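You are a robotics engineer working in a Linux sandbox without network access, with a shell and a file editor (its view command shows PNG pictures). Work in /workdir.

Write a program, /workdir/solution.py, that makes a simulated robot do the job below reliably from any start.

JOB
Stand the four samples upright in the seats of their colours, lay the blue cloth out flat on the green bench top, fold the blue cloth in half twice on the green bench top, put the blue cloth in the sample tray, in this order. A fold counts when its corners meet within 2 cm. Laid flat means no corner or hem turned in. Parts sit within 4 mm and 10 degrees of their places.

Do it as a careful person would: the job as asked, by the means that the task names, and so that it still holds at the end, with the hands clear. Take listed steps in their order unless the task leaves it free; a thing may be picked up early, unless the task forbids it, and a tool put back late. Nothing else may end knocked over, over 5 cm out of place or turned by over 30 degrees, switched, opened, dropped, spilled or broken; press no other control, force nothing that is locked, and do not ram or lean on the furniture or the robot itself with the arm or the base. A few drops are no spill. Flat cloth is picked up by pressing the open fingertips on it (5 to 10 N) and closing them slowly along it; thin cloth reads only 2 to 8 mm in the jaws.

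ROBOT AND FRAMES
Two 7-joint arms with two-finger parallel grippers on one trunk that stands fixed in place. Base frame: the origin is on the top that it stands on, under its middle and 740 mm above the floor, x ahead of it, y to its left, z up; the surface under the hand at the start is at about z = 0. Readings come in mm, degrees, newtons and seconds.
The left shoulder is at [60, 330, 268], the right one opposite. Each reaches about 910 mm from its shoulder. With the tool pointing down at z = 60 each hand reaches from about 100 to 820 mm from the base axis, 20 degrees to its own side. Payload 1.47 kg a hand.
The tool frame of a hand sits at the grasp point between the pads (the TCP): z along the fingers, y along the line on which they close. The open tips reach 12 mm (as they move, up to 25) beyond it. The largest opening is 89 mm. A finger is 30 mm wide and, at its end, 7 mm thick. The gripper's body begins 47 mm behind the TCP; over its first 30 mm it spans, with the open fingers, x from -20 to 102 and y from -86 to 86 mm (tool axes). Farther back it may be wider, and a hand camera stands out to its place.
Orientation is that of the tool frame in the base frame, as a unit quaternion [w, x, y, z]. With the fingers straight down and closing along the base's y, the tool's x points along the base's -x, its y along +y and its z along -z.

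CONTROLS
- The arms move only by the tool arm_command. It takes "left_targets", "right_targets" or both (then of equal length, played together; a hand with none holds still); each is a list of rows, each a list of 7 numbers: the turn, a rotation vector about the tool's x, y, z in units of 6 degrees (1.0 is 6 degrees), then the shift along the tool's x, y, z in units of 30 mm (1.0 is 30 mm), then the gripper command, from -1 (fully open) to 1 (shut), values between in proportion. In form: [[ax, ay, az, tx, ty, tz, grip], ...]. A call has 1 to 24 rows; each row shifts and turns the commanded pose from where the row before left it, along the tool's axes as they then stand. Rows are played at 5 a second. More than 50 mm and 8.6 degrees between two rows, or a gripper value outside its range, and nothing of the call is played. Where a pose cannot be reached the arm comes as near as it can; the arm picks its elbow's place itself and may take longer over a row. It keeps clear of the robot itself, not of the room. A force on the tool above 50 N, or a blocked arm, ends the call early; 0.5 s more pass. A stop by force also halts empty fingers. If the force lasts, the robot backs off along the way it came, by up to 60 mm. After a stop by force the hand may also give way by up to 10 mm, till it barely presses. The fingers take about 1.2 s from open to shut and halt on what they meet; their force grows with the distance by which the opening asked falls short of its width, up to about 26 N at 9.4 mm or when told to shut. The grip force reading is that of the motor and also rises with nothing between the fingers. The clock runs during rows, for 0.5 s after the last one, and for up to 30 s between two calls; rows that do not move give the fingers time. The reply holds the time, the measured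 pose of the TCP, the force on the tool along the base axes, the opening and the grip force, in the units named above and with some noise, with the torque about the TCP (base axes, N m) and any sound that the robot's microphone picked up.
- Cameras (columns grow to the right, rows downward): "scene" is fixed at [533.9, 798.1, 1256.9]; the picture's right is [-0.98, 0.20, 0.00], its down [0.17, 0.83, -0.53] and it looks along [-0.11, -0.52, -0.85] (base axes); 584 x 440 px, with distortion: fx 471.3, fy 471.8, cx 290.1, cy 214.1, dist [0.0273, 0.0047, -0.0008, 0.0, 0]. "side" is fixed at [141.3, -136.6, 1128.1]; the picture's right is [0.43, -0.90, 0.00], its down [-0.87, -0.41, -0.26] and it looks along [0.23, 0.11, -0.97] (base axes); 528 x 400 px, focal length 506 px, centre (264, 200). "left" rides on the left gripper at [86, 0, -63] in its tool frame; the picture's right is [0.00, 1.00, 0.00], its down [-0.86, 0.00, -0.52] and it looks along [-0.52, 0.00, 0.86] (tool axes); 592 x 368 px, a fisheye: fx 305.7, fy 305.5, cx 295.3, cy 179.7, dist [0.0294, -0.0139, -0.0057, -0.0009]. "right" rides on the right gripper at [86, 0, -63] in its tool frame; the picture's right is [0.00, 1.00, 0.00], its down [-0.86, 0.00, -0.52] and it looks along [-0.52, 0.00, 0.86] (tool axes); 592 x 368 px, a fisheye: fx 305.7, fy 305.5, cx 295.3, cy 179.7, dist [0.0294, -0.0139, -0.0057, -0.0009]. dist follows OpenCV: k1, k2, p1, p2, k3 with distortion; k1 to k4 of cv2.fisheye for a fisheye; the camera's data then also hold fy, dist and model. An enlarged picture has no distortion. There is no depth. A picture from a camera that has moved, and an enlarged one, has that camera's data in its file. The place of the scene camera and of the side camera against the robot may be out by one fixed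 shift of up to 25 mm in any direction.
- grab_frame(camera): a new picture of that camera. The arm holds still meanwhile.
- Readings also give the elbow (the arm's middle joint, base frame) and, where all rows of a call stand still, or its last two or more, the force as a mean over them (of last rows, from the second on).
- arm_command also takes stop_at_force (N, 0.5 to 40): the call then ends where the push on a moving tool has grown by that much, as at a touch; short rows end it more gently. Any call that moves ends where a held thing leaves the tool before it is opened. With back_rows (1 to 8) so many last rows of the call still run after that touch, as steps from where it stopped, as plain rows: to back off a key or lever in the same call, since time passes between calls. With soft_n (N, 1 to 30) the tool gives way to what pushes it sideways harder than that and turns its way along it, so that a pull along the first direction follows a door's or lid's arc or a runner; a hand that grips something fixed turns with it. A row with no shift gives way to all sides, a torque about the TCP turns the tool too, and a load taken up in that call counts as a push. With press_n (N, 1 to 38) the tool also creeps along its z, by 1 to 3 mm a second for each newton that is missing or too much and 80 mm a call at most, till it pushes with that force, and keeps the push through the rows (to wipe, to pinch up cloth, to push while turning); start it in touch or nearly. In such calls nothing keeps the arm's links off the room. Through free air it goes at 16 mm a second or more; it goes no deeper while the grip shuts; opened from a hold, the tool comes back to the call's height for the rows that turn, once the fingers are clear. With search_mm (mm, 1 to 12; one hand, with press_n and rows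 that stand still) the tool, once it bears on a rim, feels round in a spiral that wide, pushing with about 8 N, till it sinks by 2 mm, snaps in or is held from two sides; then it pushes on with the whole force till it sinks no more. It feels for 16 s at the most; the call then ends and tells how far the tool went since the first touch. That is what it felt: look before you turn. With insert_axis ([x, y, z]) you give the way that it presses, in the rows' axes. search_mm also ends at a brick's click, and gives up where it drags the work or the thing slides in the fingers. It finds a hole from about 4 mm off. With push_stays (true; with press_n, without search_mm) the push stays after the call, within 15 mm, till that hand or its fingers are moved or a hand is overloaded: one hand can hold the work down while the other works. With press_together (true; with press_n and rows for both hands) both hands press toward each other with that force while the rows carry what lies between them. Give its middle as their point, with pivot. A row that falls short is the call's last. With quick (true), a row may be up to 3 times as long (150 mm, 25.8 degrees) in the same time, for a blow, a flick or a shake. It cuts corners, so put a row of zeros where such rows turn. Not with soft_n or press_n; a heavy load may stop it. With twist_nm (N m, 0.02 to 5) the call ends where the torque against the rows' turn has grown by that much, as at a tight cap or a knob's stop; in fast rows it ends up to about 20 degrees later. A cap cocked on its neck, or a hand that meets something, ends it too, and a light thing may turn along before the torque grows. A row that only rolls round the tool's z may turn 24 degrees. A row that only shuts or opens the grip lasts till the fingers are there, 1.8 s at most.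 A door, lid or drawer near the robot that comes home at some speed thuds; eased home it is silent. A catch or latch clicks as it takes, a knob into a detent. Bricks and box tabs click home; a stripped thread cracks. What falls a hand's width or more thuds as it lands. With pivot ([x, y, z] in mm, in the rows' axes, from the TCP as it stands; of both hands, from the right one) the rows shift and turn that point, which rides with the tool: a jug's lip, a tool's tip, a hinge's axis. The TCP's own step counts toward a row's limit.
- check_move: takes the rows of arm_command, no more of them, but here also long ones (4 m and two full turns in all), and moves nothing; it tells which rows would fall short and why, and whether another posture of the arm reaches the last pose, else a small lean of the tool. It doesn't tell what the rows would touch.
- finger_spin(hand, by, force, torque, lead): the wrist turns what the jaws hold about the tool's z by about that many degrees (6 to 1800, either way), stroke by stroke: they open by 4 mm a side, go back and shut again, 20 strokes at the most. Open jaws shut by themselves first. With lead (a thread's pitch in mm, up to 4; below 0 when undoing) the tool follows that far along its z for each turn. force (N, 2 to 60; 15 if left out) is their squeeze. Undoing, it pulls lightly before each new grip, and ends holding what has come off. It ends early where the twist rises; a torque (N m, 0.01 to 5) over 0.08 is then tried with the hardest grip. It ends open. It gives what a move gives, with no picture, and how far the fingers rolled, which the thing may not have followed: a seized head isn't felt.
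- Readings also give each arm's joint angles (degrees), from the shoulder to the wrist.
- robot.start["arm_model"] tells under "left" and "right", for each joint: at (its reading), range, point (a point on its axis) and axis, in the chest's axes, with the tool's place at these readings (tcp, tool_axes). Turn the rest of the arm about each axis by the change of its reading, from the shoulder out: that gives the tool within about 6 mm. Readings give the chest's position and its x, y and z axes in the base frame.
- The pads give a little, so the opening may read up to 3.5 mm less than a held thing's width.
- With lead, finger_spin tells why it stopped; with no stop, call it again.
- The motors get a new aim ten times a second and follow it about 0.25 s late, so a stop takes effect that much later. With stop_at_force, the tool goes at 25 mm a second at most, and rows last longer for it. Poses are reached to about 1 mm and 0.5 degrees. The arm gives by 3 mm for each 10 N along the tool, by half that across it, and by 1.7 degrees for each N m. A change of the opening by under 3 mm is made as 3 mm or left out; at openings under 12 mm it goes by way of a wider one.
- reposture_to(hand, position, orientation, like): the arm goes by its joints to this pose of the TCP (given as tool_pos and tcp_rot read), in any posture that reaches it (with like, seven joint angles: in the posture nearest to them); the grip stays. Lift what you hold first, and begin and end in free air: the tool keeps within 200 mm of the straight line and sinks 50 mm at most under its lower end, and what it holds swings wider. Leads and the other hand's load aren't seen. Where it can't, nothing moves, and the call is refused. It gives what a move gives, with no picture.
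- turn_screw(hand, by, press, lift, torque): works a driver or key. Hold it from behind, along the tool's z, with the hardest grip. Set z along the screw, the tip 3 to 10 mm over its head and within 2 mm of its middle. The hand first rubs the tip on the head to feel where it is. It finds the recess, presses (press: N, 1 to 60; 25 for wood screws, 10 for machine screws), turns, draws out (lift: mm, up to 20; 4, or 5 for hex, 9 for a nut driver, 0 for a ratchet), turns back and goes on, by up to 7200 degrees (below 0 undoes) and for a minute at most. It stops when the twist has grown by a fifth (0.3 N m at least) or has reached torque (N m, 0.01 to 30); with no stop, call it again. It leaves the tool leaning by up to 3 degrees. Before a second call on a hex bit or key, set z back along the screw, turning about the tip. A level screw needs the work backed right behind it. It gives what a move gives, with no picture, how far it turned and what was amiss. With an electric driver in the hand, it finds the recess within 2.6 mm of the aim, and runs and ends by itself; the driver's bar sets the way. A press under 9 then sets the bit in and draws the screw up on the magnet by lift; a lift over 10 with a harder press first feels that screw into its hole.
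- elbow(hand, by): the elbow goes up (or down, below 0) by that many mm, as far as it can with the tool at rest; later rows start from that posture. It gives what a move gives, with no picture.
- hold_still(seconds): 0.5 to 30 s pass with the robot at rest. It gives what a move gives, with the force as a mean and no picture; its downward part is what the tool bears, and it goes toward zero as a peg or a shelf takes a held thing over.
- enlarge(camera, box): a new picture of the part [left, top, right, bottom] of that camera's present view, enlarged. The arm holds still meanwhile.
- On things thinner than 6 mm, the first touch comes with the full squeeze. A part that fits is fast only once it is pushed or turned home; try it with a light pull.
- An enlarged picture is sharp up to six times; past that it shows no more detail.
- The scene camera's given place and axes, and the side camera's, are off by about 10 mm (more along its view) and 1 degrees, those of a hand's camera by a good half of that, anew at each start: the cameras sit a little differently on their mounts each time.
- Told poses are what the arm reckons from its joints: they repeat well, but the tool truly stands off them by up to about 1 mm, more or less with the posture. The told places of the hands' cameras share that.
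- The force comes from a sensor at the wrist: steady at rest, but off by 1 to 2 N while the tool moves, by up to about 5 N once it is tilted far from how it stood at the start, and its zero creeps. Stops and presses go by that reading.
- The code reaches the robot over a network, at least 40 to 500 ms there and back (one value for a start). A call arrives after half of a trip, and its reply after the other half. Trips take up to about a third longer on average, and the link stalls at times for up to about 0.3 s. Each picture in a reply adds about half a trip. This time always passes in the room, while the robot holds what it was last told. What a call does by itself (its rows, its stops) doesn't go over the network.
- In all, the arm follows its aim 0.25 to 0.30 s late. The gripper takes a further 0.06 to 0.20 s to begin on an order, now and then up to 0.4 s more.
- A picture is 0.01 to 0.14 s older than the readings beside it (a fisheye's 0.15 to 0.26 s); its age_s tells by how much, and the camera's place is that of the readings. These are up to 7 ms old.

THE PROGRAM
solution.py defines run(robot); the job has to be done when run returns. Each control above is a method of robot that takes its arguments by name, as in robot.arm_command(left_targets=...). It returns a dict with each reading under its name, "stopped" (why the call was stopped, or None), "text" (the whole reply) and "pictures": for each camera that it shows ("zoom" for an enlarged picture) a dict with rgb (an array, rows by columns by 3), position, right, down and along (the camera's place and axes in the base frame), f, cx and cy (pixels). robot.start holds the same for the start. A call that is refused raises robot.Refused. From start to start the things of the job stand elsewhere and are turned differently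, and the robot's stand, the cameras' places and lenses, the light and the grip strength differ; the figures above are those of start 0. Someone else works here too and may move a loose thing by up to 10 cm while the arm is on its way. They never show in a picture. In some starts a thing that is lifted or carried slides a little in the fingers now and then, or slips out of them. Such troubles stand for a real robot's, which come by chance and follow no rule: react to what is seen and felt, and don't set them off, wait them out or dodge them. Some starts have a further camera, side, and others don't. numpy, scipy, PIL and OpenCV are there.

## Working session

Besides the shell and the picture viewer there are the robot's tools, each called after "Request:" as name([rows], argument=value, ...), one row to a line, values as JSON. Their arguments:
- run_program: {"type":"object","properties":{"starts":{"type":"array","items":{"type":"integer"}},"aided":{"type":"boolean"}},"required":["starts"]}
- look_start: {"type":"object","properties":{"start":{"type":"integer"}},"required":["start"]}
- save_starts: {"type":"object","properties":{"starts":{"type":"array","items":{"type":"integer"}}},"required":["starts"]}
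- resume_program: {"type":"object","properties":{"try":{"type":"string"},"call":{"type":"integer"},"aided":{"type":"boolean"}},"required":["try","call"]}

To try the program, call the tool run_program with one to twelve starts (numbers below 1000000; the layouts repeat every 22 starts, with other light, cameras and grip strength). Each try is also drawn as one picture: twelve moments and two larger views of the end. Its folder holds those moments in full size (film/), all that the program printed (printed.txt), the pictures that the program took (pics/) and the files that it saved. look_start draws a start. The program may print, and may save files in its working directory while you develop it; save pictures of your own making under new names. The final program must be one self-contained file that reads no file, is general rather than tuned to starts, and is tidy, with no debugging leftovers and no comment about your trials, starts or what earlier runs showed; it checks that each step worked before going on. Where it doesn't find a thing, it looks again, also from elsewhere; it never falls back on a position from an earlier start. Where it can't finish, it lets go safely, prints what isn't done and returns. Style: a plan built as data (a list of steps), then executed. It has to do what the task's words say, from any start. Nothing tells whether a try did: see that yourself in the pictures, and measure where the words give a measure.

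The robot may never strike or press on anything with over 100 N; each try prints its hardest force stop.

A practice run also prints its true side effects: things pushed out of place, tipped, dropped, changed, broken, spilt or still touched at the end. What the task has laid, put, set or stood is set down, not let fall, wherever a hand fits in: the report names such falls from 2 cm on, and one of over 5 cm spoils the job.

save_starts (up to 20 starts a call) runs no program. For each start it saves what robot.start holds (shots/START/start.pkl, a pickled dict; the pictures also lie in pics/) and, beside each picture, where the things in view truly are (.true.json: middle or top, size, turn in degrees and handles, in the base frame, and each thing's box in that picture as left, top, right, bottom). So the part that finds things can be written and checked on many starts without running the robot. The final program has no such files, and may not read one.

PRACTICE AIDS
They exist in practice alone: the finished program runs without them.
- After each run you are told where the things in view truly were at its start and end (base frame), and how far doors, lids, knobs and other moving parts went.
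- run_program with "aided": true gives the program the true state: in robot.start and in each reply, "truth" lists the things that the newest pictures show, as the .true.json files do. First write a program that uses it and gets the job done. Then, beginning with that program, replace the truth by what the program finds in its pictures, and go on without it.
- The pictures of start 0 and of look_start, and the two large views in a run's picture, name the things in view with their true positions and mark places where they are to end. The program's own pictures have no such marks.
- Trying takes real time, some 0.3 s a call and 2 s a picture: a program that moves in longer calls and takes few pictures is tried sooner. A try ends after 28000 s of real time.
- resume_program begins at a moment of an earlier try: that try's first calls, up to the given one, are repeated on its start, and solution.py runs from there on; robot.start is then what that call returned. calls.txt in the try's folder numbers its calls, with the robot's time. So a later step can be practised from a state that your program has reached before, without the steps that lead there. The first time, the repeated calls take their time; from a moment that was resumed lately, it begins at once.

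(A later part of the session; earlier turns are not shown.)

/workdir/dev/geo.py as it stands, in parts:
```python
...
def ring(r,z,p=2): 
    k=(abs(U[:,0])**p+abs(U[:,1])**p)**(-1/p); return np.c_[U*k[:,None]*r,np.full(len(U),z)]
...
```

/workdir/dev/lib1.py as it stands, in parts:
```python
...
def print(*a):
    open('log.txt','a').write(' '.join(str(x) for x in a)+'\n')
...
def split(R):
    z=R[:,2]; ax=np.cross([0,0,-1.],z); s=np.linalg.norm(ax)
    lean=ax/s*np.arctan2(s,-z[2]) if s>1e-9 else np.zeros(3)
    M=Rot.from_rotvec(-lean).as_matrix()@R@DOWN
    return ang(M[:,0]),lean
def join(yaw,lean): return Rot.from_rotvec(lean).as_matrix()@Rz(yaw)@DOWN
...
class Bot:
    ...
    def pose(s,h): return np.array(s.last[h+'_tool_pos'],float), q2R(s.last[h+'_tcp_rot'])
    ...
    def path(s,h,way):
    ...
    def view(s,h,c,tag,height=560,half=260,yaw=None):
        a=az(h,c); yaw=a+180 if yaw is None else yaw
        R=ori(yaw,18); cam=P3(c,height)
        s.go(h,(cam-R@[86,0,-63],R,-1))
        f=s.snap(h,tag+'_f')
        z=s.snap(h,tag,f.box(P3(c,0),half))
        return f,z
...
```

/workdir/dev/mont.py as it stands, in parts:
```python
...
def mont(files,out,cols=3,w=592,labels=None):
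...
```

View /workdir/v/m.png

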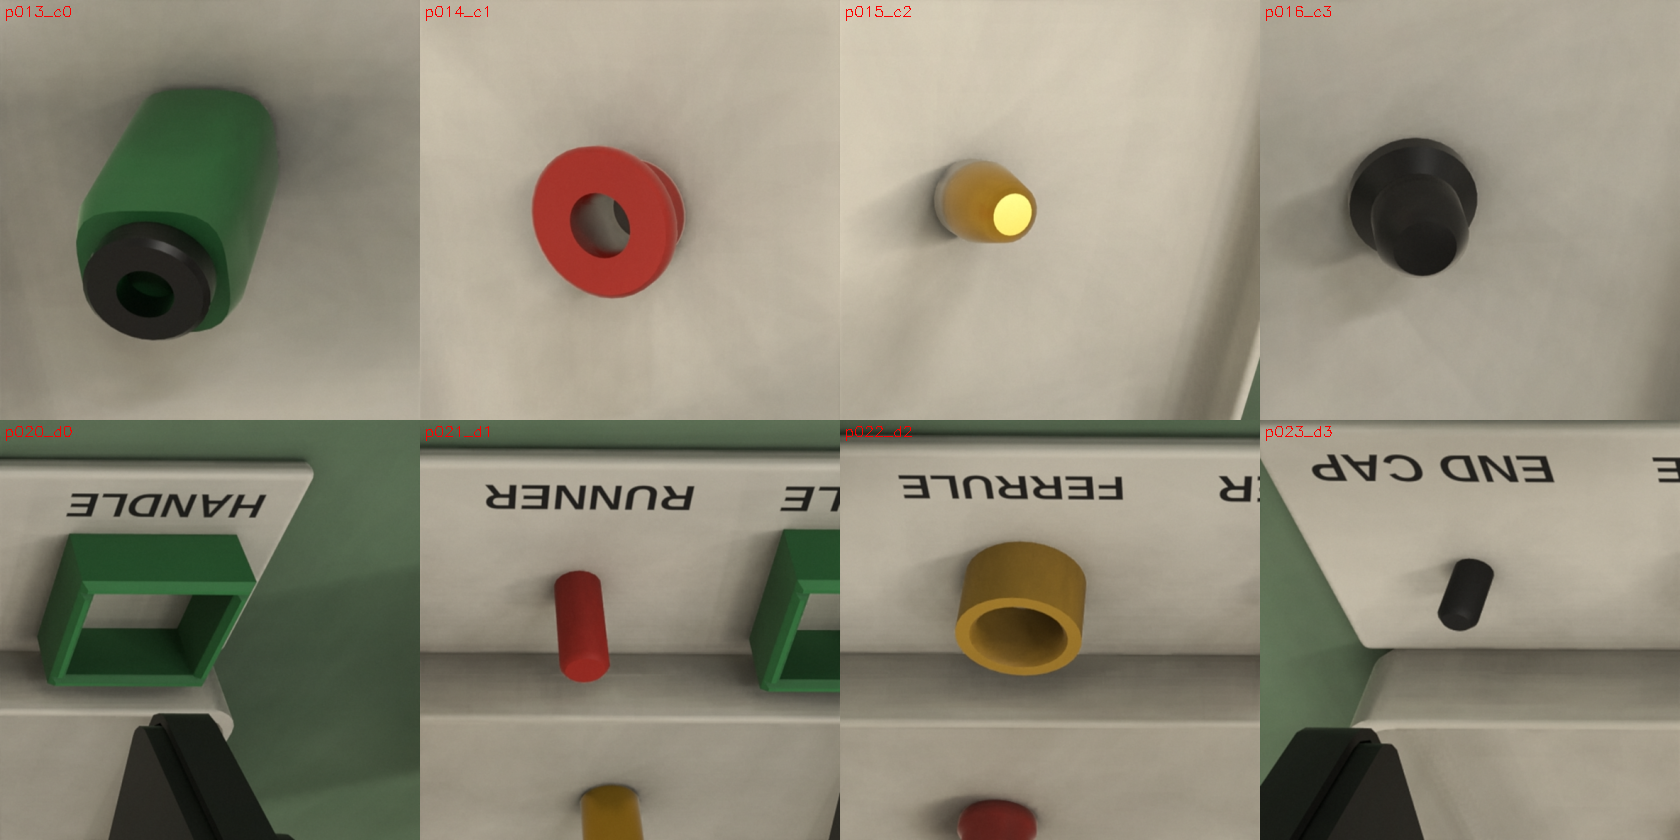

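```bash
mkdir -p /workdir/src && cd /workdir && cat > src/a_base.py <<'E'
"""Seats four samples, lays a cloth flat, folds it twice and puts it in the sample tray.

Lengths are in mm, angles in degrees, places in the robot's base frame. Everything is
measured with the left hand's camera, whose mount is calibrated on the tray first.
"""
from collections import namedtuple
from itertools import combinations, product

import cv2
import numpy as np
from scipy.optimize import least_squares
from scipy.spatial.transform import Rotation


class Failure(Exception):
    """A step cannot be finished."""


# ---------------------------------------------------------------- geometry

DOWN = np.diag([-1.0, 1.0, -1.0])
UP = np.array([0.0, 0.0, 1.0])


def norm(v):
    return np.linalg.norm(v, axis=-1)


def unit(v):
    return np.asarray(v, float) / norm(v)


def wrap(angle, period=360):
    return (angle + period / 2) % period - period / 2


def heading(v):
    return np.degrees(np.arctan2(v[1], v[0]))


def toward(angle):
    return np.stack([np.cos(np.radians(angle)), np.sin(np.radians(angle))], -1)


def across(v):
    return np.array([-v[1], v[0]])


def turned(points, angle):
    return np.asarray(points, float) @ toward(np.array([angle, angle + 90]))


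def at(xy, z):
    xy = np.asarray(xy, float)[..., :2]
    return np.concatenate([xy, np.full(xy.shape[:-1] + (1,), float(z))], -1)


def spin(vector):
    return Rotation.from_rotvec(vector, degrees=True).as_matrix()


def ramp(value, low, high):
    return np.clip((value - low) / (high - low), 0, 1)


def pointing(yaw, pitch=0.0):
    """Fingers down, the camera's side facing yaw + 180 and raised by pitch."""
    return spin(yaw * UP) @ spin([0, pitch, 0]) @ DOWN


def leaning(yaw, side, lean):
    """Fingers down, the finger on the given side raised by lean."""
    return spin(lean * at(-across(side), 0)) @ pointing(yaw)


def yaw_and_lean(rotation):
    axis = np.cross(-UP, rotation[:, 2])
    lean = axis / (norm(axis) + 1e-12) * np.degrees(np.arctan2(norm(axis), -rotation[2, 2]))
    return heading((spin(-lean) @ rotation @ DOWN)[:, 0]), lean


# ---------------------------------------------------------------- pictures

class View:
    """A picture with its camera; mount (turn, shift in the camera's axes) corrects the told pose."""

    def __init__(self, picture, mount=np.zeros(6)):
        self.picture = picture
        self.rgb = picture['rgb']
        told = np.array([picture['right'], picture['down'], picture['along']], float).T
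        self.axes = told @ spin(mount[:3])
        self.eye = np.array(picture['position'], float) + told @ mount[3:]
        self.focal = np.array([picture['f'], picture.get('fy', picture['f'])])
        self.centre = np.array([picture['cx'], picture['cy']])
        self.fisheye = picture['dist'] if picture.get('model') == 'fisheye' else None

    def pixels(self, points):
        q = (np.asarray(points, float) - self.eye) @ self.axes
        if self.fisheye is None:
            return q[..., :2] / np.maximum(q[..., 2:], 1e-3) * self.focal + self.centre
        radius = norm(q[..., :2]) + 1e-9
        angle = np.arctan2(radius, q[..., 2])
        bent = angle * np.polyval([*self.fisheye[::-1], 1], angle ** 2)
        return q[..., :2] * (bent / radius)[..., None] * self.focal + self.centre

    def cast(self, points, z):
        """Where the lines of sight through the points meet the level z."""
        ray = np.asarray(points, float) - self.eye
        return self.eye[:2] + ray[..., :2] * (z - self.eye[2]) / ray[..., 2:]

    def plan(self, grid, z, image=None):
        """The picture, or an image of its size, laid out on a grid at the level z."""
        uv = self.pixels(at(grid.points(), z)).astype(np.float32)
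        return cv2.remap(self.rgb if image is None else image, uv[..., 0], uv[..., 1], cv2.INTER_LINEAR)


class Grid:
    """A square raster on the bench; columns run along x, rows along y."""

    def __init__(self, centre, half, step):
        self.step = step
        self.size = 2 * int(np.ceil(half / step)) + 1
        self.origin = np.asarray(centre, float)[:2] - self.size // 2 * step

    def points(self):
        return self.place(np.stack(np.meshgrid(*[np.arange(self.size)] * 2), -1))

    def place(self, cell):
        return self.origin + np.asarray(cell) * self.step

    def cell(self, xy):
        return (np.asarray(xy)[..., :2] - self.origin) / self.step

    def fill(self, *polygons):
        mask = np.zeros((self.size, self.size), np.uint8)
        for polygon in polygons:
            cv2.fillPoly(mask, [np.round(self.cell(polygon) * 16).astype(np.int32)], 1, shift=4)
        return mask

    def peak(self, score):
        """The place, finer than a cell, and the height of a score's maximum."""
        inner = score[1:-1, 1:-1]
        row, column = np.add(np.unravel_index(inner.argmax(), inner.shape), 1)
        lines = score[row, column - 1:column + 2], score[row - 1:row + 2, column]
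        fine = [np.clip((c - a) / (4 * b - 2 * a - 2 * c + 1e-9), -0.5, 0.5) for a, b, c in lines]
        return self.place(np.add([column, row], fine)), float(score[row, column])


def depth_inside(mask, step):
    """Signed distance to a mask's border, positive inside."""
    inside, outside = (cv2.distanceTransform(m, cv2.DIST_L2, 5) for m in (mask, 1 - mask))
    return np.where(mask > 0, inside - 0.5, 0.5 - outside) * step


def hull(points):
    return cv2.convexHull(np.asarray(points, np.float32))[:, 0].astype(float)


def correlate(image, template):
    return cv2.filter2D(image, -1, template.astype(np.float32), borderType=cv2.BORDER_CONSTANT)
E
cat > src/c_tray.py <<'E'


# ---------------------------------------------------------------- the tray and its samples

def lathe(*profile):
    """A round body from (height, radius) pairs, as a list of level outlines."""
    return [at(radius * toward(np.arange(0, 360, 10)), z) for z, radius in profile]


def block(half, rounding, *heights):
    round_ = toward(np.arange(5, 360, 10))
    return [at(np.sign(round_) * (half - rounding) + rounding * round_, z) for z in heights]


FLOOR, RIM = 4, 27
TRAY_OUTLINE = np.array([[-116, -196], [116, -196], [116, 136], [-116, 136]])

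# colour; sample and seat as outlines; the seat's place in the tray's frame;
# the width and the fingertips' height at the grip; the turn after which the sample looks the same
Sample = namedtuple('Sample', 'name colour body seat place width grip_height period')
SAMPLES = [
    Sample('end cap', 'black', lathe((4, 13), (7, 13), (12, 8), (22, 7.8), (27, 5)),
           lathe((4, 3), (15.6, 3)), (87, -160), 16, 13, 0),
    Sample('runner', 'red', lathe((4, 9), (10, 9), (26, 9), (31, 13), (36, 13)),
           lathe((4, 4.5), (26, 4.5)), (29 - 58, -160), 26, 24, 0),
    Sample('ferrule', 'brass', lathe((6, 7.5), (25, 7), (50, 3.7)),
           lathe((4, 12), (18.6, 12)), (29, -160), 14, 24, 0),
    Sample('handle', 'green', block(14, 7, 4, 50) + lathe((56, 11)),
           block(18, 0.5, 4, 20), (-87, -160), 28, 30, 90),
]


class Tray(namedtuple('Tray', 'origin yaw')):
    """The tray's frame: its origin is the middle of the floor, the seats lie along -y."""

    def to_base(self, points):
        return self.origin + turned(points, self.yaw)

    def to_tray(self, points):
        return turned(np.asarray(points)[..., :2] - self.origin, -self.yaw)


def colours(view):
    """How much each pixel is of each sample's colour, and of none, taking the tray as white."""
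    rgb = cv2.GaussianBlur(view.rgb.astype(np.float32), (0, 0), 0.8)
    light = rgb.min(-1)
    rgb = rgb / np.median(rgb[light >= np.percentile(light, 85)], 0) + 0.03
    r, g, b = np.moveaxis(rgb, -1, 0)
    warm, yellow = (r - g) / (r + g), (g - b) / (g + b)
    share = {'red': ramp(warm, 0.1, 0.3) * (1 - ramp(yellow, 0.15, 0.25)),
             'brass': ramp(yellow, 0.07, 0.23) * ramp(warm, -0.04, 0.02),
             'green': ramp(-warm, 0.1, 0.3),
             'black': 1 - ramp(rgb.max(-1), 0.3, 0.5)}
    share['black'] *= 1 - np.max([share[c] for c in ('red', 'brass', 'green')], 0)
    share['plain'] = 1 - np.max(list(share.values()), 0)
    return share


def locate(view, share, colour, bodies, guess, yaw, reach):
    """Matches the outline of upright bodies within reach of a guess: the place and a score up to 1."""
    level = np.mean([ring[0, 2] for body in bodies for ring in (body[0], body[-1])])
    own = np.maximum(share[colour], share['black'] * (colour == 'green'))
    place, score = np.asarray(guess, float), 0.0
    for search, blur, step in ((reach, 2.5, 1.0), (4, 1.2, 0.4), (1.5, 1.2, 0.4)):
        solids = [hull(view.cast(np.vstack(pair) @ spin(yaw * UP).T + at(place, 0), level))
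                  for body in bodies for pair in zip(body, body[1:])]
        half = np.abs(np.vstack(solids) - place).max() + 3 * blur
        depth = depth_inside(Grid(place, half, step).fill(*solids), step)
        band = depth * np.exp(-(depth / blur) ** 2 / 2)
        inner, outer = (side / side.sum() for side in (np.maximum(band, 0), np.minimum(band, 0)))
        grid = Grid(place, half + search, step)
        seen = view.plan(grid, level, own)
        around = view.plan(grid, level, 1 - share['plain']) if blur > 2 else seen
        match = correlate(seen, inner) - correlate(around, outer)
        match[norm(grid.points() - place) > search + step] = -1
        place, score = grid.peak(match)
    return place, score


def tray_outline(view):
    """The middle and the heading (up to half a turn) of the best white rectangle, and its contrast."""
    grid = Grid([250, 500], 520, 5)
    light = np.log(view.plan(grid, 15).min(-1).astype(np.float32) + 10)
    stencil, best = Grid([0, 0], 230, 5), (None, 0, -np.inf)
    for yaw in range(0, 180, 3):
        depth = depth_inside(stencil.fill(turned(TRAY_OUTLINE - TRAY_OUTLINE.mean(0), yaw)), 5)
        inner, outer = (depth > 0) & (depth < 30), (depth < 0) & (depth > -20)
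        match = correlate(light, inner / inner.sum() - outer / outer.sum())
        match[(np.abs(grid.points() - [250, 500]) > 330).any(-1)] = -np.inf
        middle, contrast = grid.peak(np.maximum(match, -1))
        if contrast > best[2]:
            best = middle, yaw, contrast
    return best
E
cat > dev/t2.py <<'E'
import sys,glob,pickle,json,time
exec(open('src/a_base.py').read()); exec(open('src/c_tray.py').read())
sys.path.insert(0,'dev'); from mont import mont
runs=['runs/032_start7']+sorted(glob.glob('runs/033_*'))
def truth(r):
    s=int(r.split('start')[1])%22
    T=json.load(open(glob.glob(f'shots/{s}/pics/*scene.true.json')[0]))['things']
    t=[t for t in T if t['name']=='sample tray' and 'top' in t][0]
    return Tray(np.array(t['top'][:2]),t['yaw']),{t['name'].split(' ',1)[1]:np.array(t['centre'][:2]) for t in T if 'foot_top_z' in t}
def load(r,t): return pickle.load(open(f'{r}/{t}.pkl','rb'))['pic']
if __name__=='__main__':
  ims=[]
  for r in runs:
    tr,S=truth(r); t0=time.time()
    m,y,c=tray_outline(View(load(r,'survey')))
    print(r,(m-tr.to_base([0,-30])).round(),round(wrap(y-tr.yaw,180)),round(c,2),round(time.time()-t0,2))
    v=View(load(r,'top')); sh=colours(v)
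    o=[]
    for s in SAMPLES:
        p,c=locate(v,sh,s.colour,[s.body],tr.origin,tr.yaw,140); q,d=locate(v,sh,s.colour,[s.seat],tr.to_base(s.place),tr.yaw,20)
        o.append('%s %.2f | %s %.2f'%((p-S[s.name]).round(1),c,(q-tr.to_base(s.place)).round(1),d))
    print('   ',' || '.join(o),round(time.time()-t0,2))
    im=255*sh['plain'][...,None]*np.ones(3)
    for k,c in dict(red=(0,0,255),brass=(0,200,255),green=(0,160,0),black=(0,0,0)).items(): im+=sh[k][...,None]*np.array(c)
    ims.append(np.clip(im,0,255).astype(np.uint8))
  mont(ims[:9],'v/m.png',3,500)
E
python dev/t2.py
```

```text
runs/032_start7 [-256. -398.] -40 0.82 0.56
    [-0.1  1. ] 0.80 | [-2.4  0.5] 0.91 || [-1.4  0.7] 0.85 | [-2.1  0.8] 0.87 || [-2.1  0.1] 0.69 | [-2.1  0.4] 0.78 || [-3.3 -2.5] 0.27 | [0.1 2.3] 0.70 0.96
runs/033_start1 [432. -33.] 41 0.79 0.5
    [-3.7 -4.4] 0.81 | [-5.4 -6.5] 0.80 || [-4.9 -6.4] 0.81 | [-5.9 -5.1] 0.91 || [-5.2 -3.4] 0.61 | [-5.6 -5.4] 0.80 || [80.3 12.9] 0.25 | [-6.1 -5.4] 0.62 0.96
runs/033_start11 [314. 102.] 46 0.84 0.45
    [-2.6  0.1] 0.68 | [-0.3 -1.1] 0.64 || [-0.5 -0.2] 0.61 | [-2.2 -1.5] 0.86 || [-2.  -0.6] 0.60 | [-1.4 -1.1] 0.69 || [-72.7 -27.8] 0.14 | [-2.8 -3.4] 0.54 0.83
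runs/033_start16 [-225. -479.] 28 0.78 0.42
    [0.9 2.5] 0.86 | [1.2 4.1] 0.95 || [0.8 2.9] 0.92 | [2.  3.5] 0.94 || [2.7 1.6] 0.75 | [1.8 4. ] 0.92 || [ 30.5 -85.3] 0.27 | [0.4 3.1] 0.72 0.83
runs/033_start20 [-368. -231.] 31 0.79 0.52
    [ 0.9 -9.4] 0.72 | [ 6.1 -5.2] 0.69 || [ 2.8 -5.5] 0.73 | [ 6.  -8.8] 0.83 || [ 1.9 -8.2] 0.65 | [ 5.7 -7.1] 0.61 || [-4.  -4.3] 0.22 | [  7.9 -12.4] 0.42 0.99
runs/033_start3 [226. 200.] 20 0.91 0.5
    [ 5.1 11.3] 0.86 | [-0.6 16.3] 0.77 || [ 2.  13.1] 0.79 | [ 2.7 17.9] 0.90 || [ 5.7 15.7] 0.69 | [ 0.8 17.5] 0.84 || [90.9 44.7] 0.26 | [ 4.9 17.5] 0.74 0.94
runs/033_start30 [-348. -370.] 38 0.73 0.43
    [0.  6.6] 0.90 | [-0.2  5.2] 0.97 || [0.1 5. ] 0.91 | [-0.6  5.7] 0.96 || [0.6 5.2] 0.72 | [-0.1  5.6] 0.90 || [3.5 3.9] 0.26 | [-2.6  6.4] 0.76 0.88
runs/033_start4 [ 351. -130.] -42 0.86 0.44
    [-9.1 -0.8] 0.73 | [-6.7 -1. ] 0.70 || [-7.7  0. ] 0.74 | [-7.9 -2.1] 0.84 || [-7.9 -0.9] 0.59 | [-7.6 -1.7] 0.68 || [-11.4   2.6] 0.27 | [-6.5 -2.7] 0.63 0.75
runs/033_start6 [-216. -434.] 7 0.81 0.44
    [1.9 0.3] 0.78 | [0.5 0.7] 0.84 || [1.4 0.1] 0.83 | [0.7 0.9] 0.84 || [0.3 0. ] 0.66 | [0.6 0.6] 0.71 || [-2.9  0.7] 0.26 | [3.  1.4] 0.59 0.85
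runs/033_start9 [362.  17.] -30 0.85 0.36
    [ 1.2 -2.5] 0.78 | [ 4.6 -2.3] 0.65 || [ 2.8 -1.9] 0.78 | [ 2.9 -3.8] 0.85 || [ 1.1 -3.3] 0.61 | [ 3.4 -3.2] 0.63 || [-0.8  2.8] 0.26 | [ 3.9 -4.7] 0.66 0.77
```

View /workdir/v/m.png

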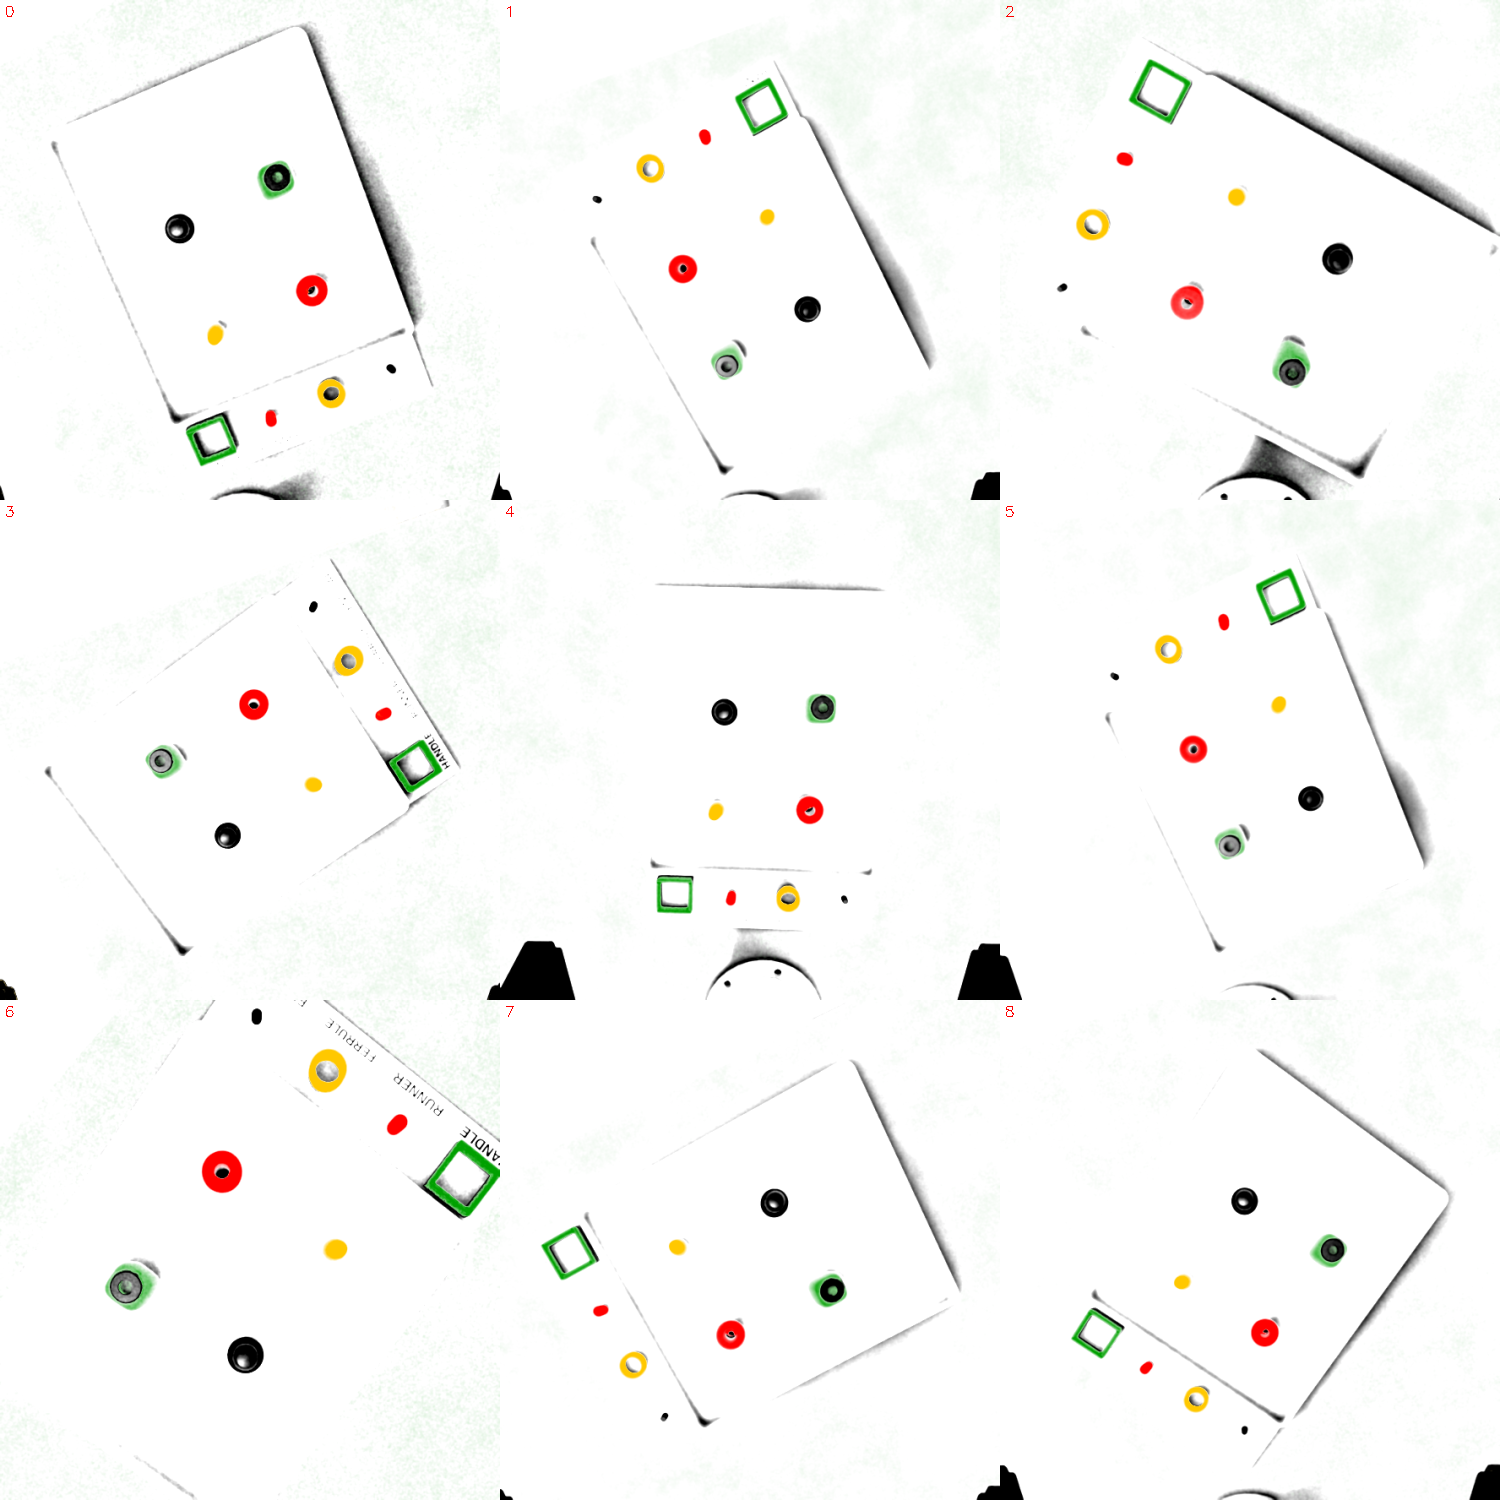

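```bash
cd /workdir && python - <<'E'
s=open('src/c_tray.py').read()
s=s.replace("""             'green': ramp(-warm, 0.1, 0.3),
             'black': 1 - ramp(rgb.max(-1), 0.3, 0.5)}
    share['black'] *= 1 - np.max([share[c] for c in ('red', 'brass', 'green')], 0)
    share['plain'] = 1 - np.max(list(share.values()), 0)
""","""             'green': ramp(-warm, 0.03, 0.15), 'deep green': ramp(-warm, 0.12, 0.3)}
    share['black'] = (1 - ramp(rgb.max(-1), 0.22, 0.5)) * (1 - np.max(list(share.values()), 0))
    share['any'] = np.max(list(share.values()), 0)
""")
s=s.replace("around = view.plan(grid, level, 1 - share['plain']) if blur > 2 else seen","around = view.plan(grid, level, share['any']) if blur > 2 else seen")
s=s.replace("own = np.maximum(share[colour], share['black'] * (colour == 'green'))","own = share[colour] + share['black'] * (colour == 'green')")
s=s.replace("""    light = np.log(view.plan(grid, 15).min(-1).astype(np.float32) + 10)
""","""    rgb = view.plan(grid, 15).astype(np.float32)
    light = rgb.min(-1)
    bench = np.median(light[rgb[..., 1] > 1.15 * rgb[..., ::2].max(-1)])
    light = ramp(light, 1.1 * bench, 1.6 * bench)
""")
s=s.replace("'name colour body seat place width grip_height period'","'name colour body seat_colour seat place width grip_height period'")
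s=s.replace("           lathe((4, 3), (15.6, 3))","           'black', lathe((4, 3), (15.6, 3))").replace("           lathe((4, 4.5)","           'red', lathe((4, 4.5)").replace("(29 - 58, -160)","(-29, -160)").replace("           lathe((4, 12), (18.6","           'brass', lathe((4, 12), (18.6").replace("           block(18","           'deep green', block(18")
s=s.replace("""    level = np.mean([ring[0, 2] for body in bodies for ring in (body[0], body[-1])])
""","""    level = mid_height(bodies[0])
""")
s=s.replace("def locate(","""def mid_height(body):
    return (body[0][0, 2] + body[-1][0, 2]) / 2


def locate(""")
s+='''

def adjust(sightings, mount, tray, places):
    """Fits the camera's mount, the tray's pose and the samples' places to the sightings."""
    def unpack(x):
        return x[:6], Tray(x[6:8], x[8]), dict(zip(places, x[9:].reshape(-1, 2)))

    def errors(x):
        mount_, tray_, places_ = unpack(x)
        out = [mount_ / [0.7, 0.7, 0.7, 5, 5, 8], (x - start)[6:] / 100]
        for picture, sample, is_seat, ray in sightings:
            view = View(picture, mount_)
            level = mid_height(sample.seat if is_seat else sample.body)
            place = tray_.to_base(sample.place) if is_seat else places_[sample.name]
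            out.append((view.cast(view.eye + view.axes @ ray, level) - place) / (norm(ray) / 700))
        return np.concatenate(out)

    start = np.r_[mount, tray.origin, tray.yaw, np.ravel(list(places.values()))]
    return unpack(least_squares(errors, start, loss='cauchy', f_scale=2).x)
'''
open('src/c_tray.py','w').write(s)
E
cat > dev/t3.py <<'E'
exec(open('dev/t2.py').read().split("if __name__")[0])
def inpic(v,p):
    uv=v.pixels(at(p,15)); return (uv>25).all() and (uv<567).all()
def cal(r,tags,SAM=None):
    tr,S=truth(r); mount=np.zeros(6); tray=tr; places=dict(S)
    pics=[load(r,t) for t in tags]; shs=[colours(View(p)) for p in pics]
    for reach in (28,5):
        sights=[]
        for pic,sh in zip(pics,shs):
            v=View(pic,mount)
            for s in SAMPLES:
                for seat in (0,1):
                    body=s.seat if seat else s.body
                    g=tray.to_base(s.place) if seat else places[s.name]
                    if not inpic(v,g): continue
                    p,c=locate(v,sh,s.seat_colour if seat else s.colour,[body],g,tray.yaw,reach)
                    if c>0.45: sights.append((pic,s,seat,(at(p,mid_height(body))-v.eye)@v.axes))
        mount,tray,places=adjust(sights,mount,tray,places)
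    return mount,tray,places,sights
if __name__=='__main__':
  out={}; E={}
  for r in runs:
    tr,S=truth(r); t0=time.time()
    m,y,c=tray_outline(View(load(r,'survey')))
    mount,tray,places,sights=cal(r,['top','l','r']); 
    print(r[-7:],(m-tr.to_base([0,-30])).round(),round(wrap(y-tr.yaw,180)),round(c,2),'mount',mount.round(1),len(sights),(tray.origin-tr.origin).round(1),round(tray.yaw-tr.yaw,1),*[(places[k]-S[k]).round(1) for k in places],round(time.time()-t0,1))
    v=View(load(r,'o'),mount); sh=colours(v); o=[]
    for s in SAMPLES:
        for seat in (0,1):
            g=tray.to_base(s.place) if seat else places[s.name]
            if not inpic(v,g): continue
            p,c=locate(v,sh,s.seat_colour if seat else s.colour,[s.seat if seat else s.body],g,tray.yaw,10)
            o.append('%s%s %s %.2f'%(s.name[:3],'S'*seat,turned(p-g,-heading(g-v.eye[:2])).round(1),c))
    print('      ',' | '.join(o))
    out[r]=cal(r,['top','l','r','o'])[:3]; out[r]=(out[r][0],tuple(out[r][1]),out[r][2])
  pickle.dump(out,open('v/cal.pkl','wb'))
E
python dev/t3.py
```

```text
_start7 [-1.  5.] 2 0.64 mount [ 0.   0.2  0.  -0.8  0.  -1.7] 21 [-0.2  0.1] -0.3 [-0.6 -1.4] [-0.5  0.7] [-1.4 -0.3] [0.6 1.2] [0. 0.] 2.3
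       end [-0.6  0. ] 0.65 | endS [-0.2  0. ] 0.89 | run [-1.2  0.2] 0.88 | runS [-0.1 -0.2] 0.91 | fer [-2.8 -0. ] 0.90 | ferS [-0.4 -0.1] 0.66 | han [-4.7  2. ] 0.53 | hanS [-4.4  0.6] 0.35
_start1 [-10.  -5.] -1 0.62 mount [ 0.5  0.1  0.   2.1 -1.6 -1.4] 21 [-0.1  0.1] 0.3 [0. 0.] [-0.2 -1.5] [0.2 2.2] [1.3 0.5] [0. 0.] 2.3
       end [-0.5  0.3] 0.78 | run [-0.9  0.3] 0.86 | runS [-0.7  0.2] 0.96 | fer [ 2.7 -0.1] 0.78 | ferS [-0.3  0.4] 0.88 | han [2.2 2.2] 0.41 | hanS [1.  0.1] 0.88
start11 [-2.  3.] -2 0.51 mount [ 0.2 -0.2 -0.   3.   1.1 -6.1] 18 [-3.1 -0.5] -0.9 [0. 0.] [ 0.4 -0.3] [-0.3 -0.4] [-0.9 -1.3] [0. 0.] 2.0
       end [ 0.1 -0.4] 0.60 | endS [-0.9  1.3] 0.73 | run [-0.5 -0.1] 0.64 | runS [ 0. -0.] 0.92 | fer [0.9 0.7] 0.84 | ferS [-0.1  0.6] 0.74 | han [ 3.5 -0. ] 0.41 | hanS [-0.9 -0.9] 0.53
start16 [11.  8.] 1 0.68 mount [-0.3  0.   0.  -0.4  0.1  3.2] 21 [ 0.2 -0.7] 0.4 [ 1.7 -1.3] [-0.6 -0.7] [ 1.5 -1.5] [-0.2 -0.5] [0. 0.] 2.1
       end [-0.5  0.2] 0.68 | endS [0.4 0.5] 0.97 | run [-1.5  0.3] 0.92 | runS [0.1 0.3] 0.95 | fer [-1.1 -0.8] 0.88 | ferS [0.2 0.4] 0.94 | han [-1.4 -3.2] 0.38 | hanS [-1.2  0.3] 0.55
start20 [ 5. -4.] 1 0.6 mount [ -0.6  -0.8  -0.1  -0.9  -4.5 -16.3] 21 [-0.8  0.3] 0.6 [-0.8  1.5] [0.2 0.5] [-1.9  0.5] [0.1 0.2] [0. 0.] 2.6
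       end [-0.1  0.2] 0.69 | endS [-0.1  0.2] 0.80 | run [-0.8  0.2] 0.83 | runS [-0.1  0. ] 0.89 | fer [-2.5  0.4] 0.83 | ferS [-0.3  0.1] 0.59 | han [-2.   0.9] 0.38 | hanS [-3.6  0.8] 0.34
_start3 [10. 12.] -1 0.64 mount [-0.6  0.2  0.  -3.1  5.8 14. ] 20 [-1.9 -0.1] -0.7 [0.  0.8] [ 0.5 -0.4] [2.  1.4] [ 1.1 -1.3] [0. 0.] 2.4
       end [-0.6 -0.2] 0.76 | endS [0.2 0.7] 0.74 | run [-0.8 -0.7] 0.87 | runS [ 0.7 -0.7] 0.96 | fer [ 2.4 -1.4] 0.76 | ferS [ 0.5 -0.1] 0.86 | han [ 3.2 -0.1] 0.44
start30 [-2.  8.] 2 0.65 mount [-0.   0.5  0.  -0.   3.8 -0.8] 19 [0.1 1.5] -0.5 [ 2.5 -0.9] [ 0.1 -0.5] [ 1.1 -0.8] [0.  0.6] [0. 0.] 1.8
       end [-1.1 -0.1] 0.73 | run [-1.9 -0.6] 0.87 | runS [-0.5  0.7] 0.97 | fer [-0.6 -1.2] 0.83 | ferS [-0.3  0.4] 0.93 | han [ 1.6 -3.1] 0.39
_start4 [-10.   6.] 0 0.73 mount [ 0.3  0.9  0.1 -1.  -0.5 -5.4] 19 [-0.5  0. ] 0.5 [-1.8  1.4] [-0.3  0.2] [-0.8  0.3] [-0.3  0.3] [0. 0.] 1.9
       end [-0.1 -0.2] 0.72 | endS [ 0.1 -0.4] 0.74 | run [-0.9 -0.4] 0.81 | runS [ 0.1 -0.2] 0.90 | fer [0.7 0.9] 0.83 | ferS [ 0.3 -0.4] 0.71 | han [-1.   1.7] 0.52
_start6 [2. 2.] 1 0.72 mount [-0.1 -0.2  0.   1.3  0.2  0.3] 18 [-0.1 -0.5] -0.2 [0. 0.] [ 0.2 -0.5] [-1.3 -0.7] [ 0.7 -0.4] [0. 0.] 1.8
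       end [-0.2  0.5] 0.72 | endS [-0.1  0.2] 0.79 | run [-0.8  0.3] 0.83 | runS [-0. -0.] 0.88 | fer [-1.2  1.3] 0.86 | ferS [-0.8  0.3] 0.58 | han [-2.4  1.7] 0.51 | hanS [-3.6  0.1] 0.43
_start9 [ 2. -2.] 0 0.66 mount [ 0.2 -0.4 -0.1  0.6  1.5 -7.3] 21 [0.1 0.5] 0.6 [-0.   2.6] [ 0.7 -0.3] [-1.5 -0.2] [0.7 0.3] [0. 0.] 1.8
       end [0.5 0.3] 0.78 | endS [0.6 0.3] 0.72 | run [-0.6  0.4] 0.80 | runS [0.3 0.2] 0.89 | fer [-0.4  2. ] 0.85 | ferS [0.9 0.4] 0.64 | han [0.1 2.3] 0.54
```

```bash
cd /workdir && cat > dev/t4.py <<'E'
exec(open('dev/t2.py').read().split("if __name__")[0])
C=pickle.load(open('v/cal.pkl','rb')); ims=[]
idx=[int(a) for a in sys.argv[2].split(',')]
for r in [runs[k] for k in (0,1,2,3,4,5,6,9)]:
    tr,S=truth(r); mount,tray,places=C[r]; tray=Tray(*tray)
    v=View(load(r,sys.argv[1]),mount); sh=colours(v)
    for k in idx:
        s=SAMPLES[k]; p=tray.to_base(tr.to_tray(S[s.name])); lev=mid_height(s.body); g=Grid(p,36,0.36)
        im=v.plan(g,lev)[...,::-1].copy(); m=cv2.cvtColor((255*np.clip(v.plan(g,lev,sh[s.colour]+sh['black']*(k==3)),0,1)).astype(np.uint8),cv2.COLOR_GRAY2BGR)
        sol=g.fill(*[hull(v.cast(np.vstack(pair)@spin(tray.yaw*UP).T+at(p,0),lev)) for pair in zip(s.body,s.body[1:])])
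        cs,_=cv2.findContours(sol,cv2.RETR_EXTERNAL,cv2.CHAIN_APPROX_NONE); cv2.drawContours(m,cs,-1,(0,0,255),1)
        ims+=[im,m]
mont(ims,'v/m.png',8,201,['']*99)
E
python dev/t4.py o 2,3
```

```text
(no output)
```

View /workdir/v/m.png

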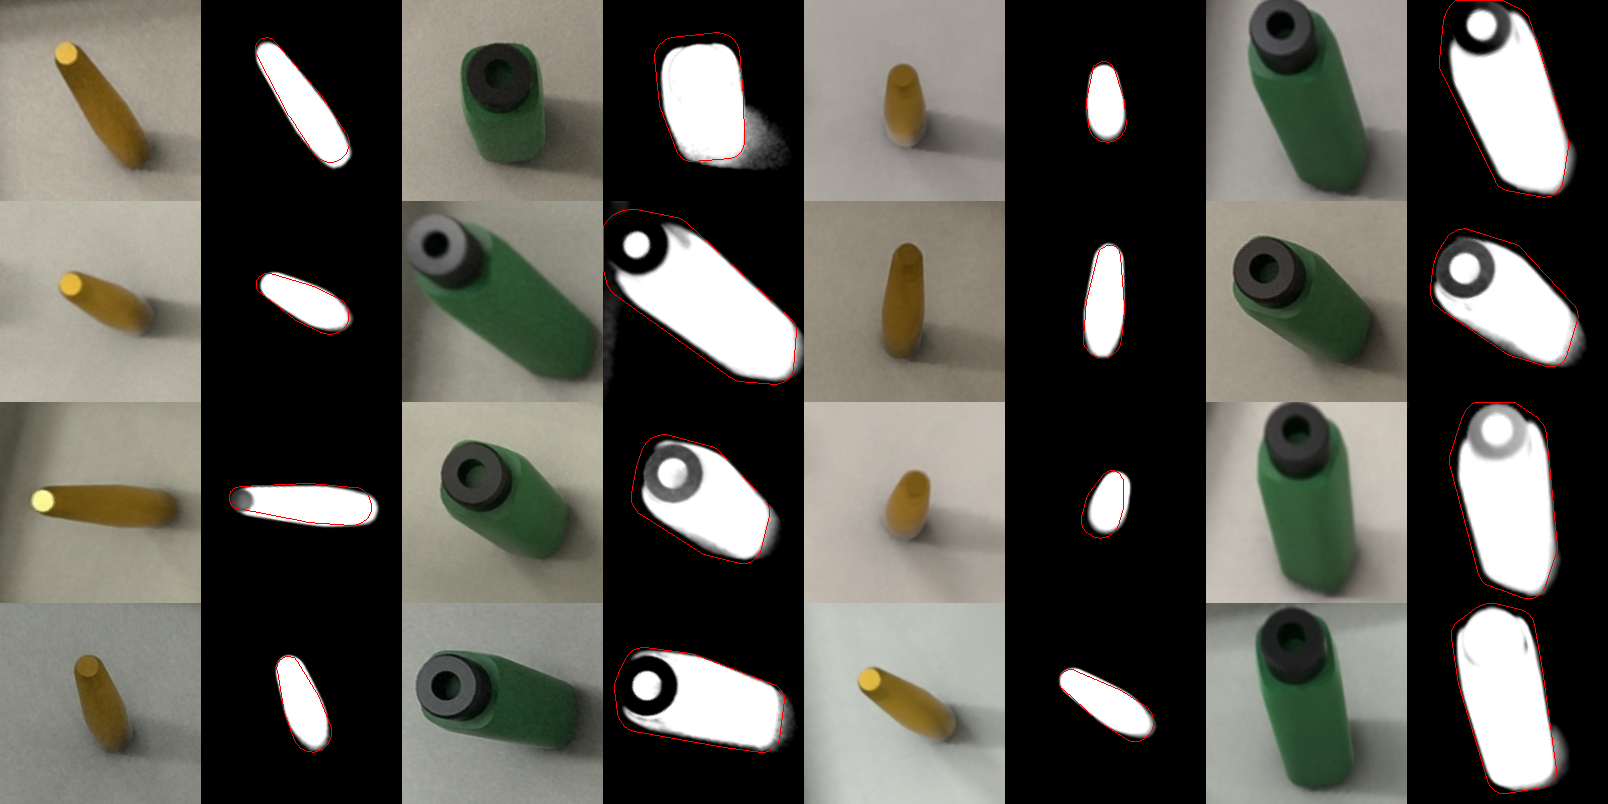

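```bash
cd /workdir && python - <<'E'
s=open('src/c_tray.py').read()
a=s.index("def locate("); b=s.index("def tray_outline")
s=s[:a]+'''def match_outline(view, inside, outside, bodies, guess, yaw, reach, blur):
    """Where, within reach, the bodies' outline best parts much of one image from little of another."""
    level, step = mid_height(bodies[0]), blur / 3
    solids = [hull(view.cast(np.vstack(pair) @ spin(yaw * UP).T + at(guess, 0), level))
              for body in bodies for pair in zip(body, body[1:])]
    half = np.abs(np.vstack(solids) - guess).max() + 3 * blur
    depth = depth_inside(Grid(guess, half, step).fill(*solids), step)
    band = depth * np.exp(-(depth / blur) ** 2 / 2)
    grid = Grid(guess, half + reach, step)
    inner, outer = (correlate(view.plan(grid, level, image), side / side.sum())
                    for image, side in ((inside, np.maximum(band, 0)), (outside, np.minimum(band, 0))))
    return grid.peak(np.where(norm(grid.points() - guess) <= reach, inner - outer, -1))


def locate(view, share, colour, bodies, guess, yaw, reach):
    """The place of upright bodies of a colour, and how well they match, up to 1."""
    own = share[colour] + share['black'] * (colour == 'green')
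    place, score = match_outline(view, own, share['any'], bodies, guess, yaw, reach, 3)
    if norm(place - guess) > 8:
        place, score = match_outline(view, own, share['any'], bodies, place, yaw, 12, 3)
    for reach in (4, 2):
        place, _ = match_outline(view, share['dark'], share['dark'], bodies, place, yaw, reach, 1)
    return place, score


'''+s[b:]
s=s.replace("""    share['any'] = np.max(list(share.values()), 0)
""","""    share['any'] = np.max(list(share.values()), 0)
    share['dark'] = 1 - rgb.min(-1)
""")
open('src/c_tray.py','w').write(s)
E
cat > dev/t5.py <<'E'
exec(open('dev/t3.py').read().rsplit("if __name__",1)[0])
C=pickle.load(open('v/cal.pkl','rb'))
V=[]
for r in runs:
    tr,S=truth(r); mount,tray,places=C[r]; tray=Tray(*tray)
    for t in ('l','r','o'):
        v=View(load(r,t),mount); V.append((v,colours(v),tray,{k:tray.to_base(tr.to_tray(p)) for k,p in S.items()}))
r='runs/029_start0'; tags=['a0','b0']+['b%d'%k for k in range(1,5)]+['c%d'%k for k in range(4)]+['d%d'%k for k in range(4)]
mount,tray,places,sg=cal(r,tags); print(mount.round(1),len(sg)); tr,S=truth(r)
for t in tags[2:]:
    v=View(load(r,t),mount); V+= [(v,colours(v),tray,S)]*2
def blk(h,rd,z): return block(h,rd,z)
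M={
('end cap',0):(lambda p:lathe((4,p[0]),(p[1],p[0]),(12,p[2]),(p[3],p[4]),(27,p[5])),[13,7,8,22,7.8,5]),
('end cap',1):(lambda p:lathe((4,p[0]),(p[1],p[0])),[3,15.6]),
('runner',0):(lambda p:lathe((4,p[0]),(p[1],p[0]),(p[1]+3,p[2]),(p[3],p[2]),(p[4],p[5]),(36,p[5])),[9.5,8,8.5,25,31,13]),
('runner',1):(lambda p:lathe((4,p[0]),(p[1],p[0])),[4.5,26]),
('ferrule',0):(lambda p:lathe((4,p[0]),(15,p[1]),(27,p[2]),(39,p[3]),(50,p[4])),[8,8,7,5.5,3.7]),
('ferrule',1):(lambda p:lathe((4,p[0]),(p[1],p[0])),[12,18.6]),
('handle',0):(lambda p:block(p[0],p[1],4)+block(p[2],p[1],18,34)+block(p[3],p[1],p[4])+lathe((p[4],p[5]),(56,p[5])),[12.5,8,14,12.5,49,10]),
('handle',1):(lambda p:block(p[0],0.5,4,p[1]),[18,20]),
}
for (n,seat),(f,p) in M.items():
    s=[s for s in SAMPLES if s.name==n][0]; p=np.array(p,float); U=[]
    for v,sh,tray,S in V:
        g=tray.to_base(s.place) if seat else S[n]
        uv=v.pixels(np.array([at(g,4),at(g,f(p)[-1][0,2])])); m=18*v.focal[0]/norm(v.eye-at(g,20))
        if (uv>m).all() and (uv<592-m).all():
            q,c=locate(v,sh,s.seat_colour if seat else s.colour,[f(p)],g,tray.yaw,6)
            if c>0.3: U.append((v,sh['dark'],tray.yaw,q))
    def sc(p): return np.mean([match_outline(v,d,d,[f(p)],q,y,2.5,0.9)[1] for v,d,y,q in U])
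    best=sc(p); b0=best
    for st in (1,0.5,0.25):
        for k in range(len(p)):
            for sg in (1,-1):
                for it in range(4):
                    q=p.copy(); q[k]+=sg*st; c=sc(q)
                    if c>best+1e-4: p,best=q,c
                    else: break
    print(n,seat,len(U),p,round(b0,3),round(best,3),flush=True)
E
python dev/t5.py
```

```text
[ -0.2   0.9  -0.2   3.    0.3 -11.5] 26
end cap 0 32 [13.   6.5 10.5 22.5  7.8  5. ] 0.444 0.445
end cap 1 24 [ 3.25 15.35] 0.569 0.575
runner 0 32 [ 9.25  7.    8.25 25.   32.   12.75] 0.362 0.364
runner 1 32 [ 4.75 25.5 ] 0.472 0.481
ferrule 0 32 [1.   6.75 7.   5.75 4.7 ] 0.332 0.375
ferrule 1 33 [12.  17.6] 0.346 0.348
handle 0 32 [13.    8.25 13.5  13.   48.75 10.  ] 0.311 0.327
handle 1 19 [18.  17.5] 0.343 0.365
```

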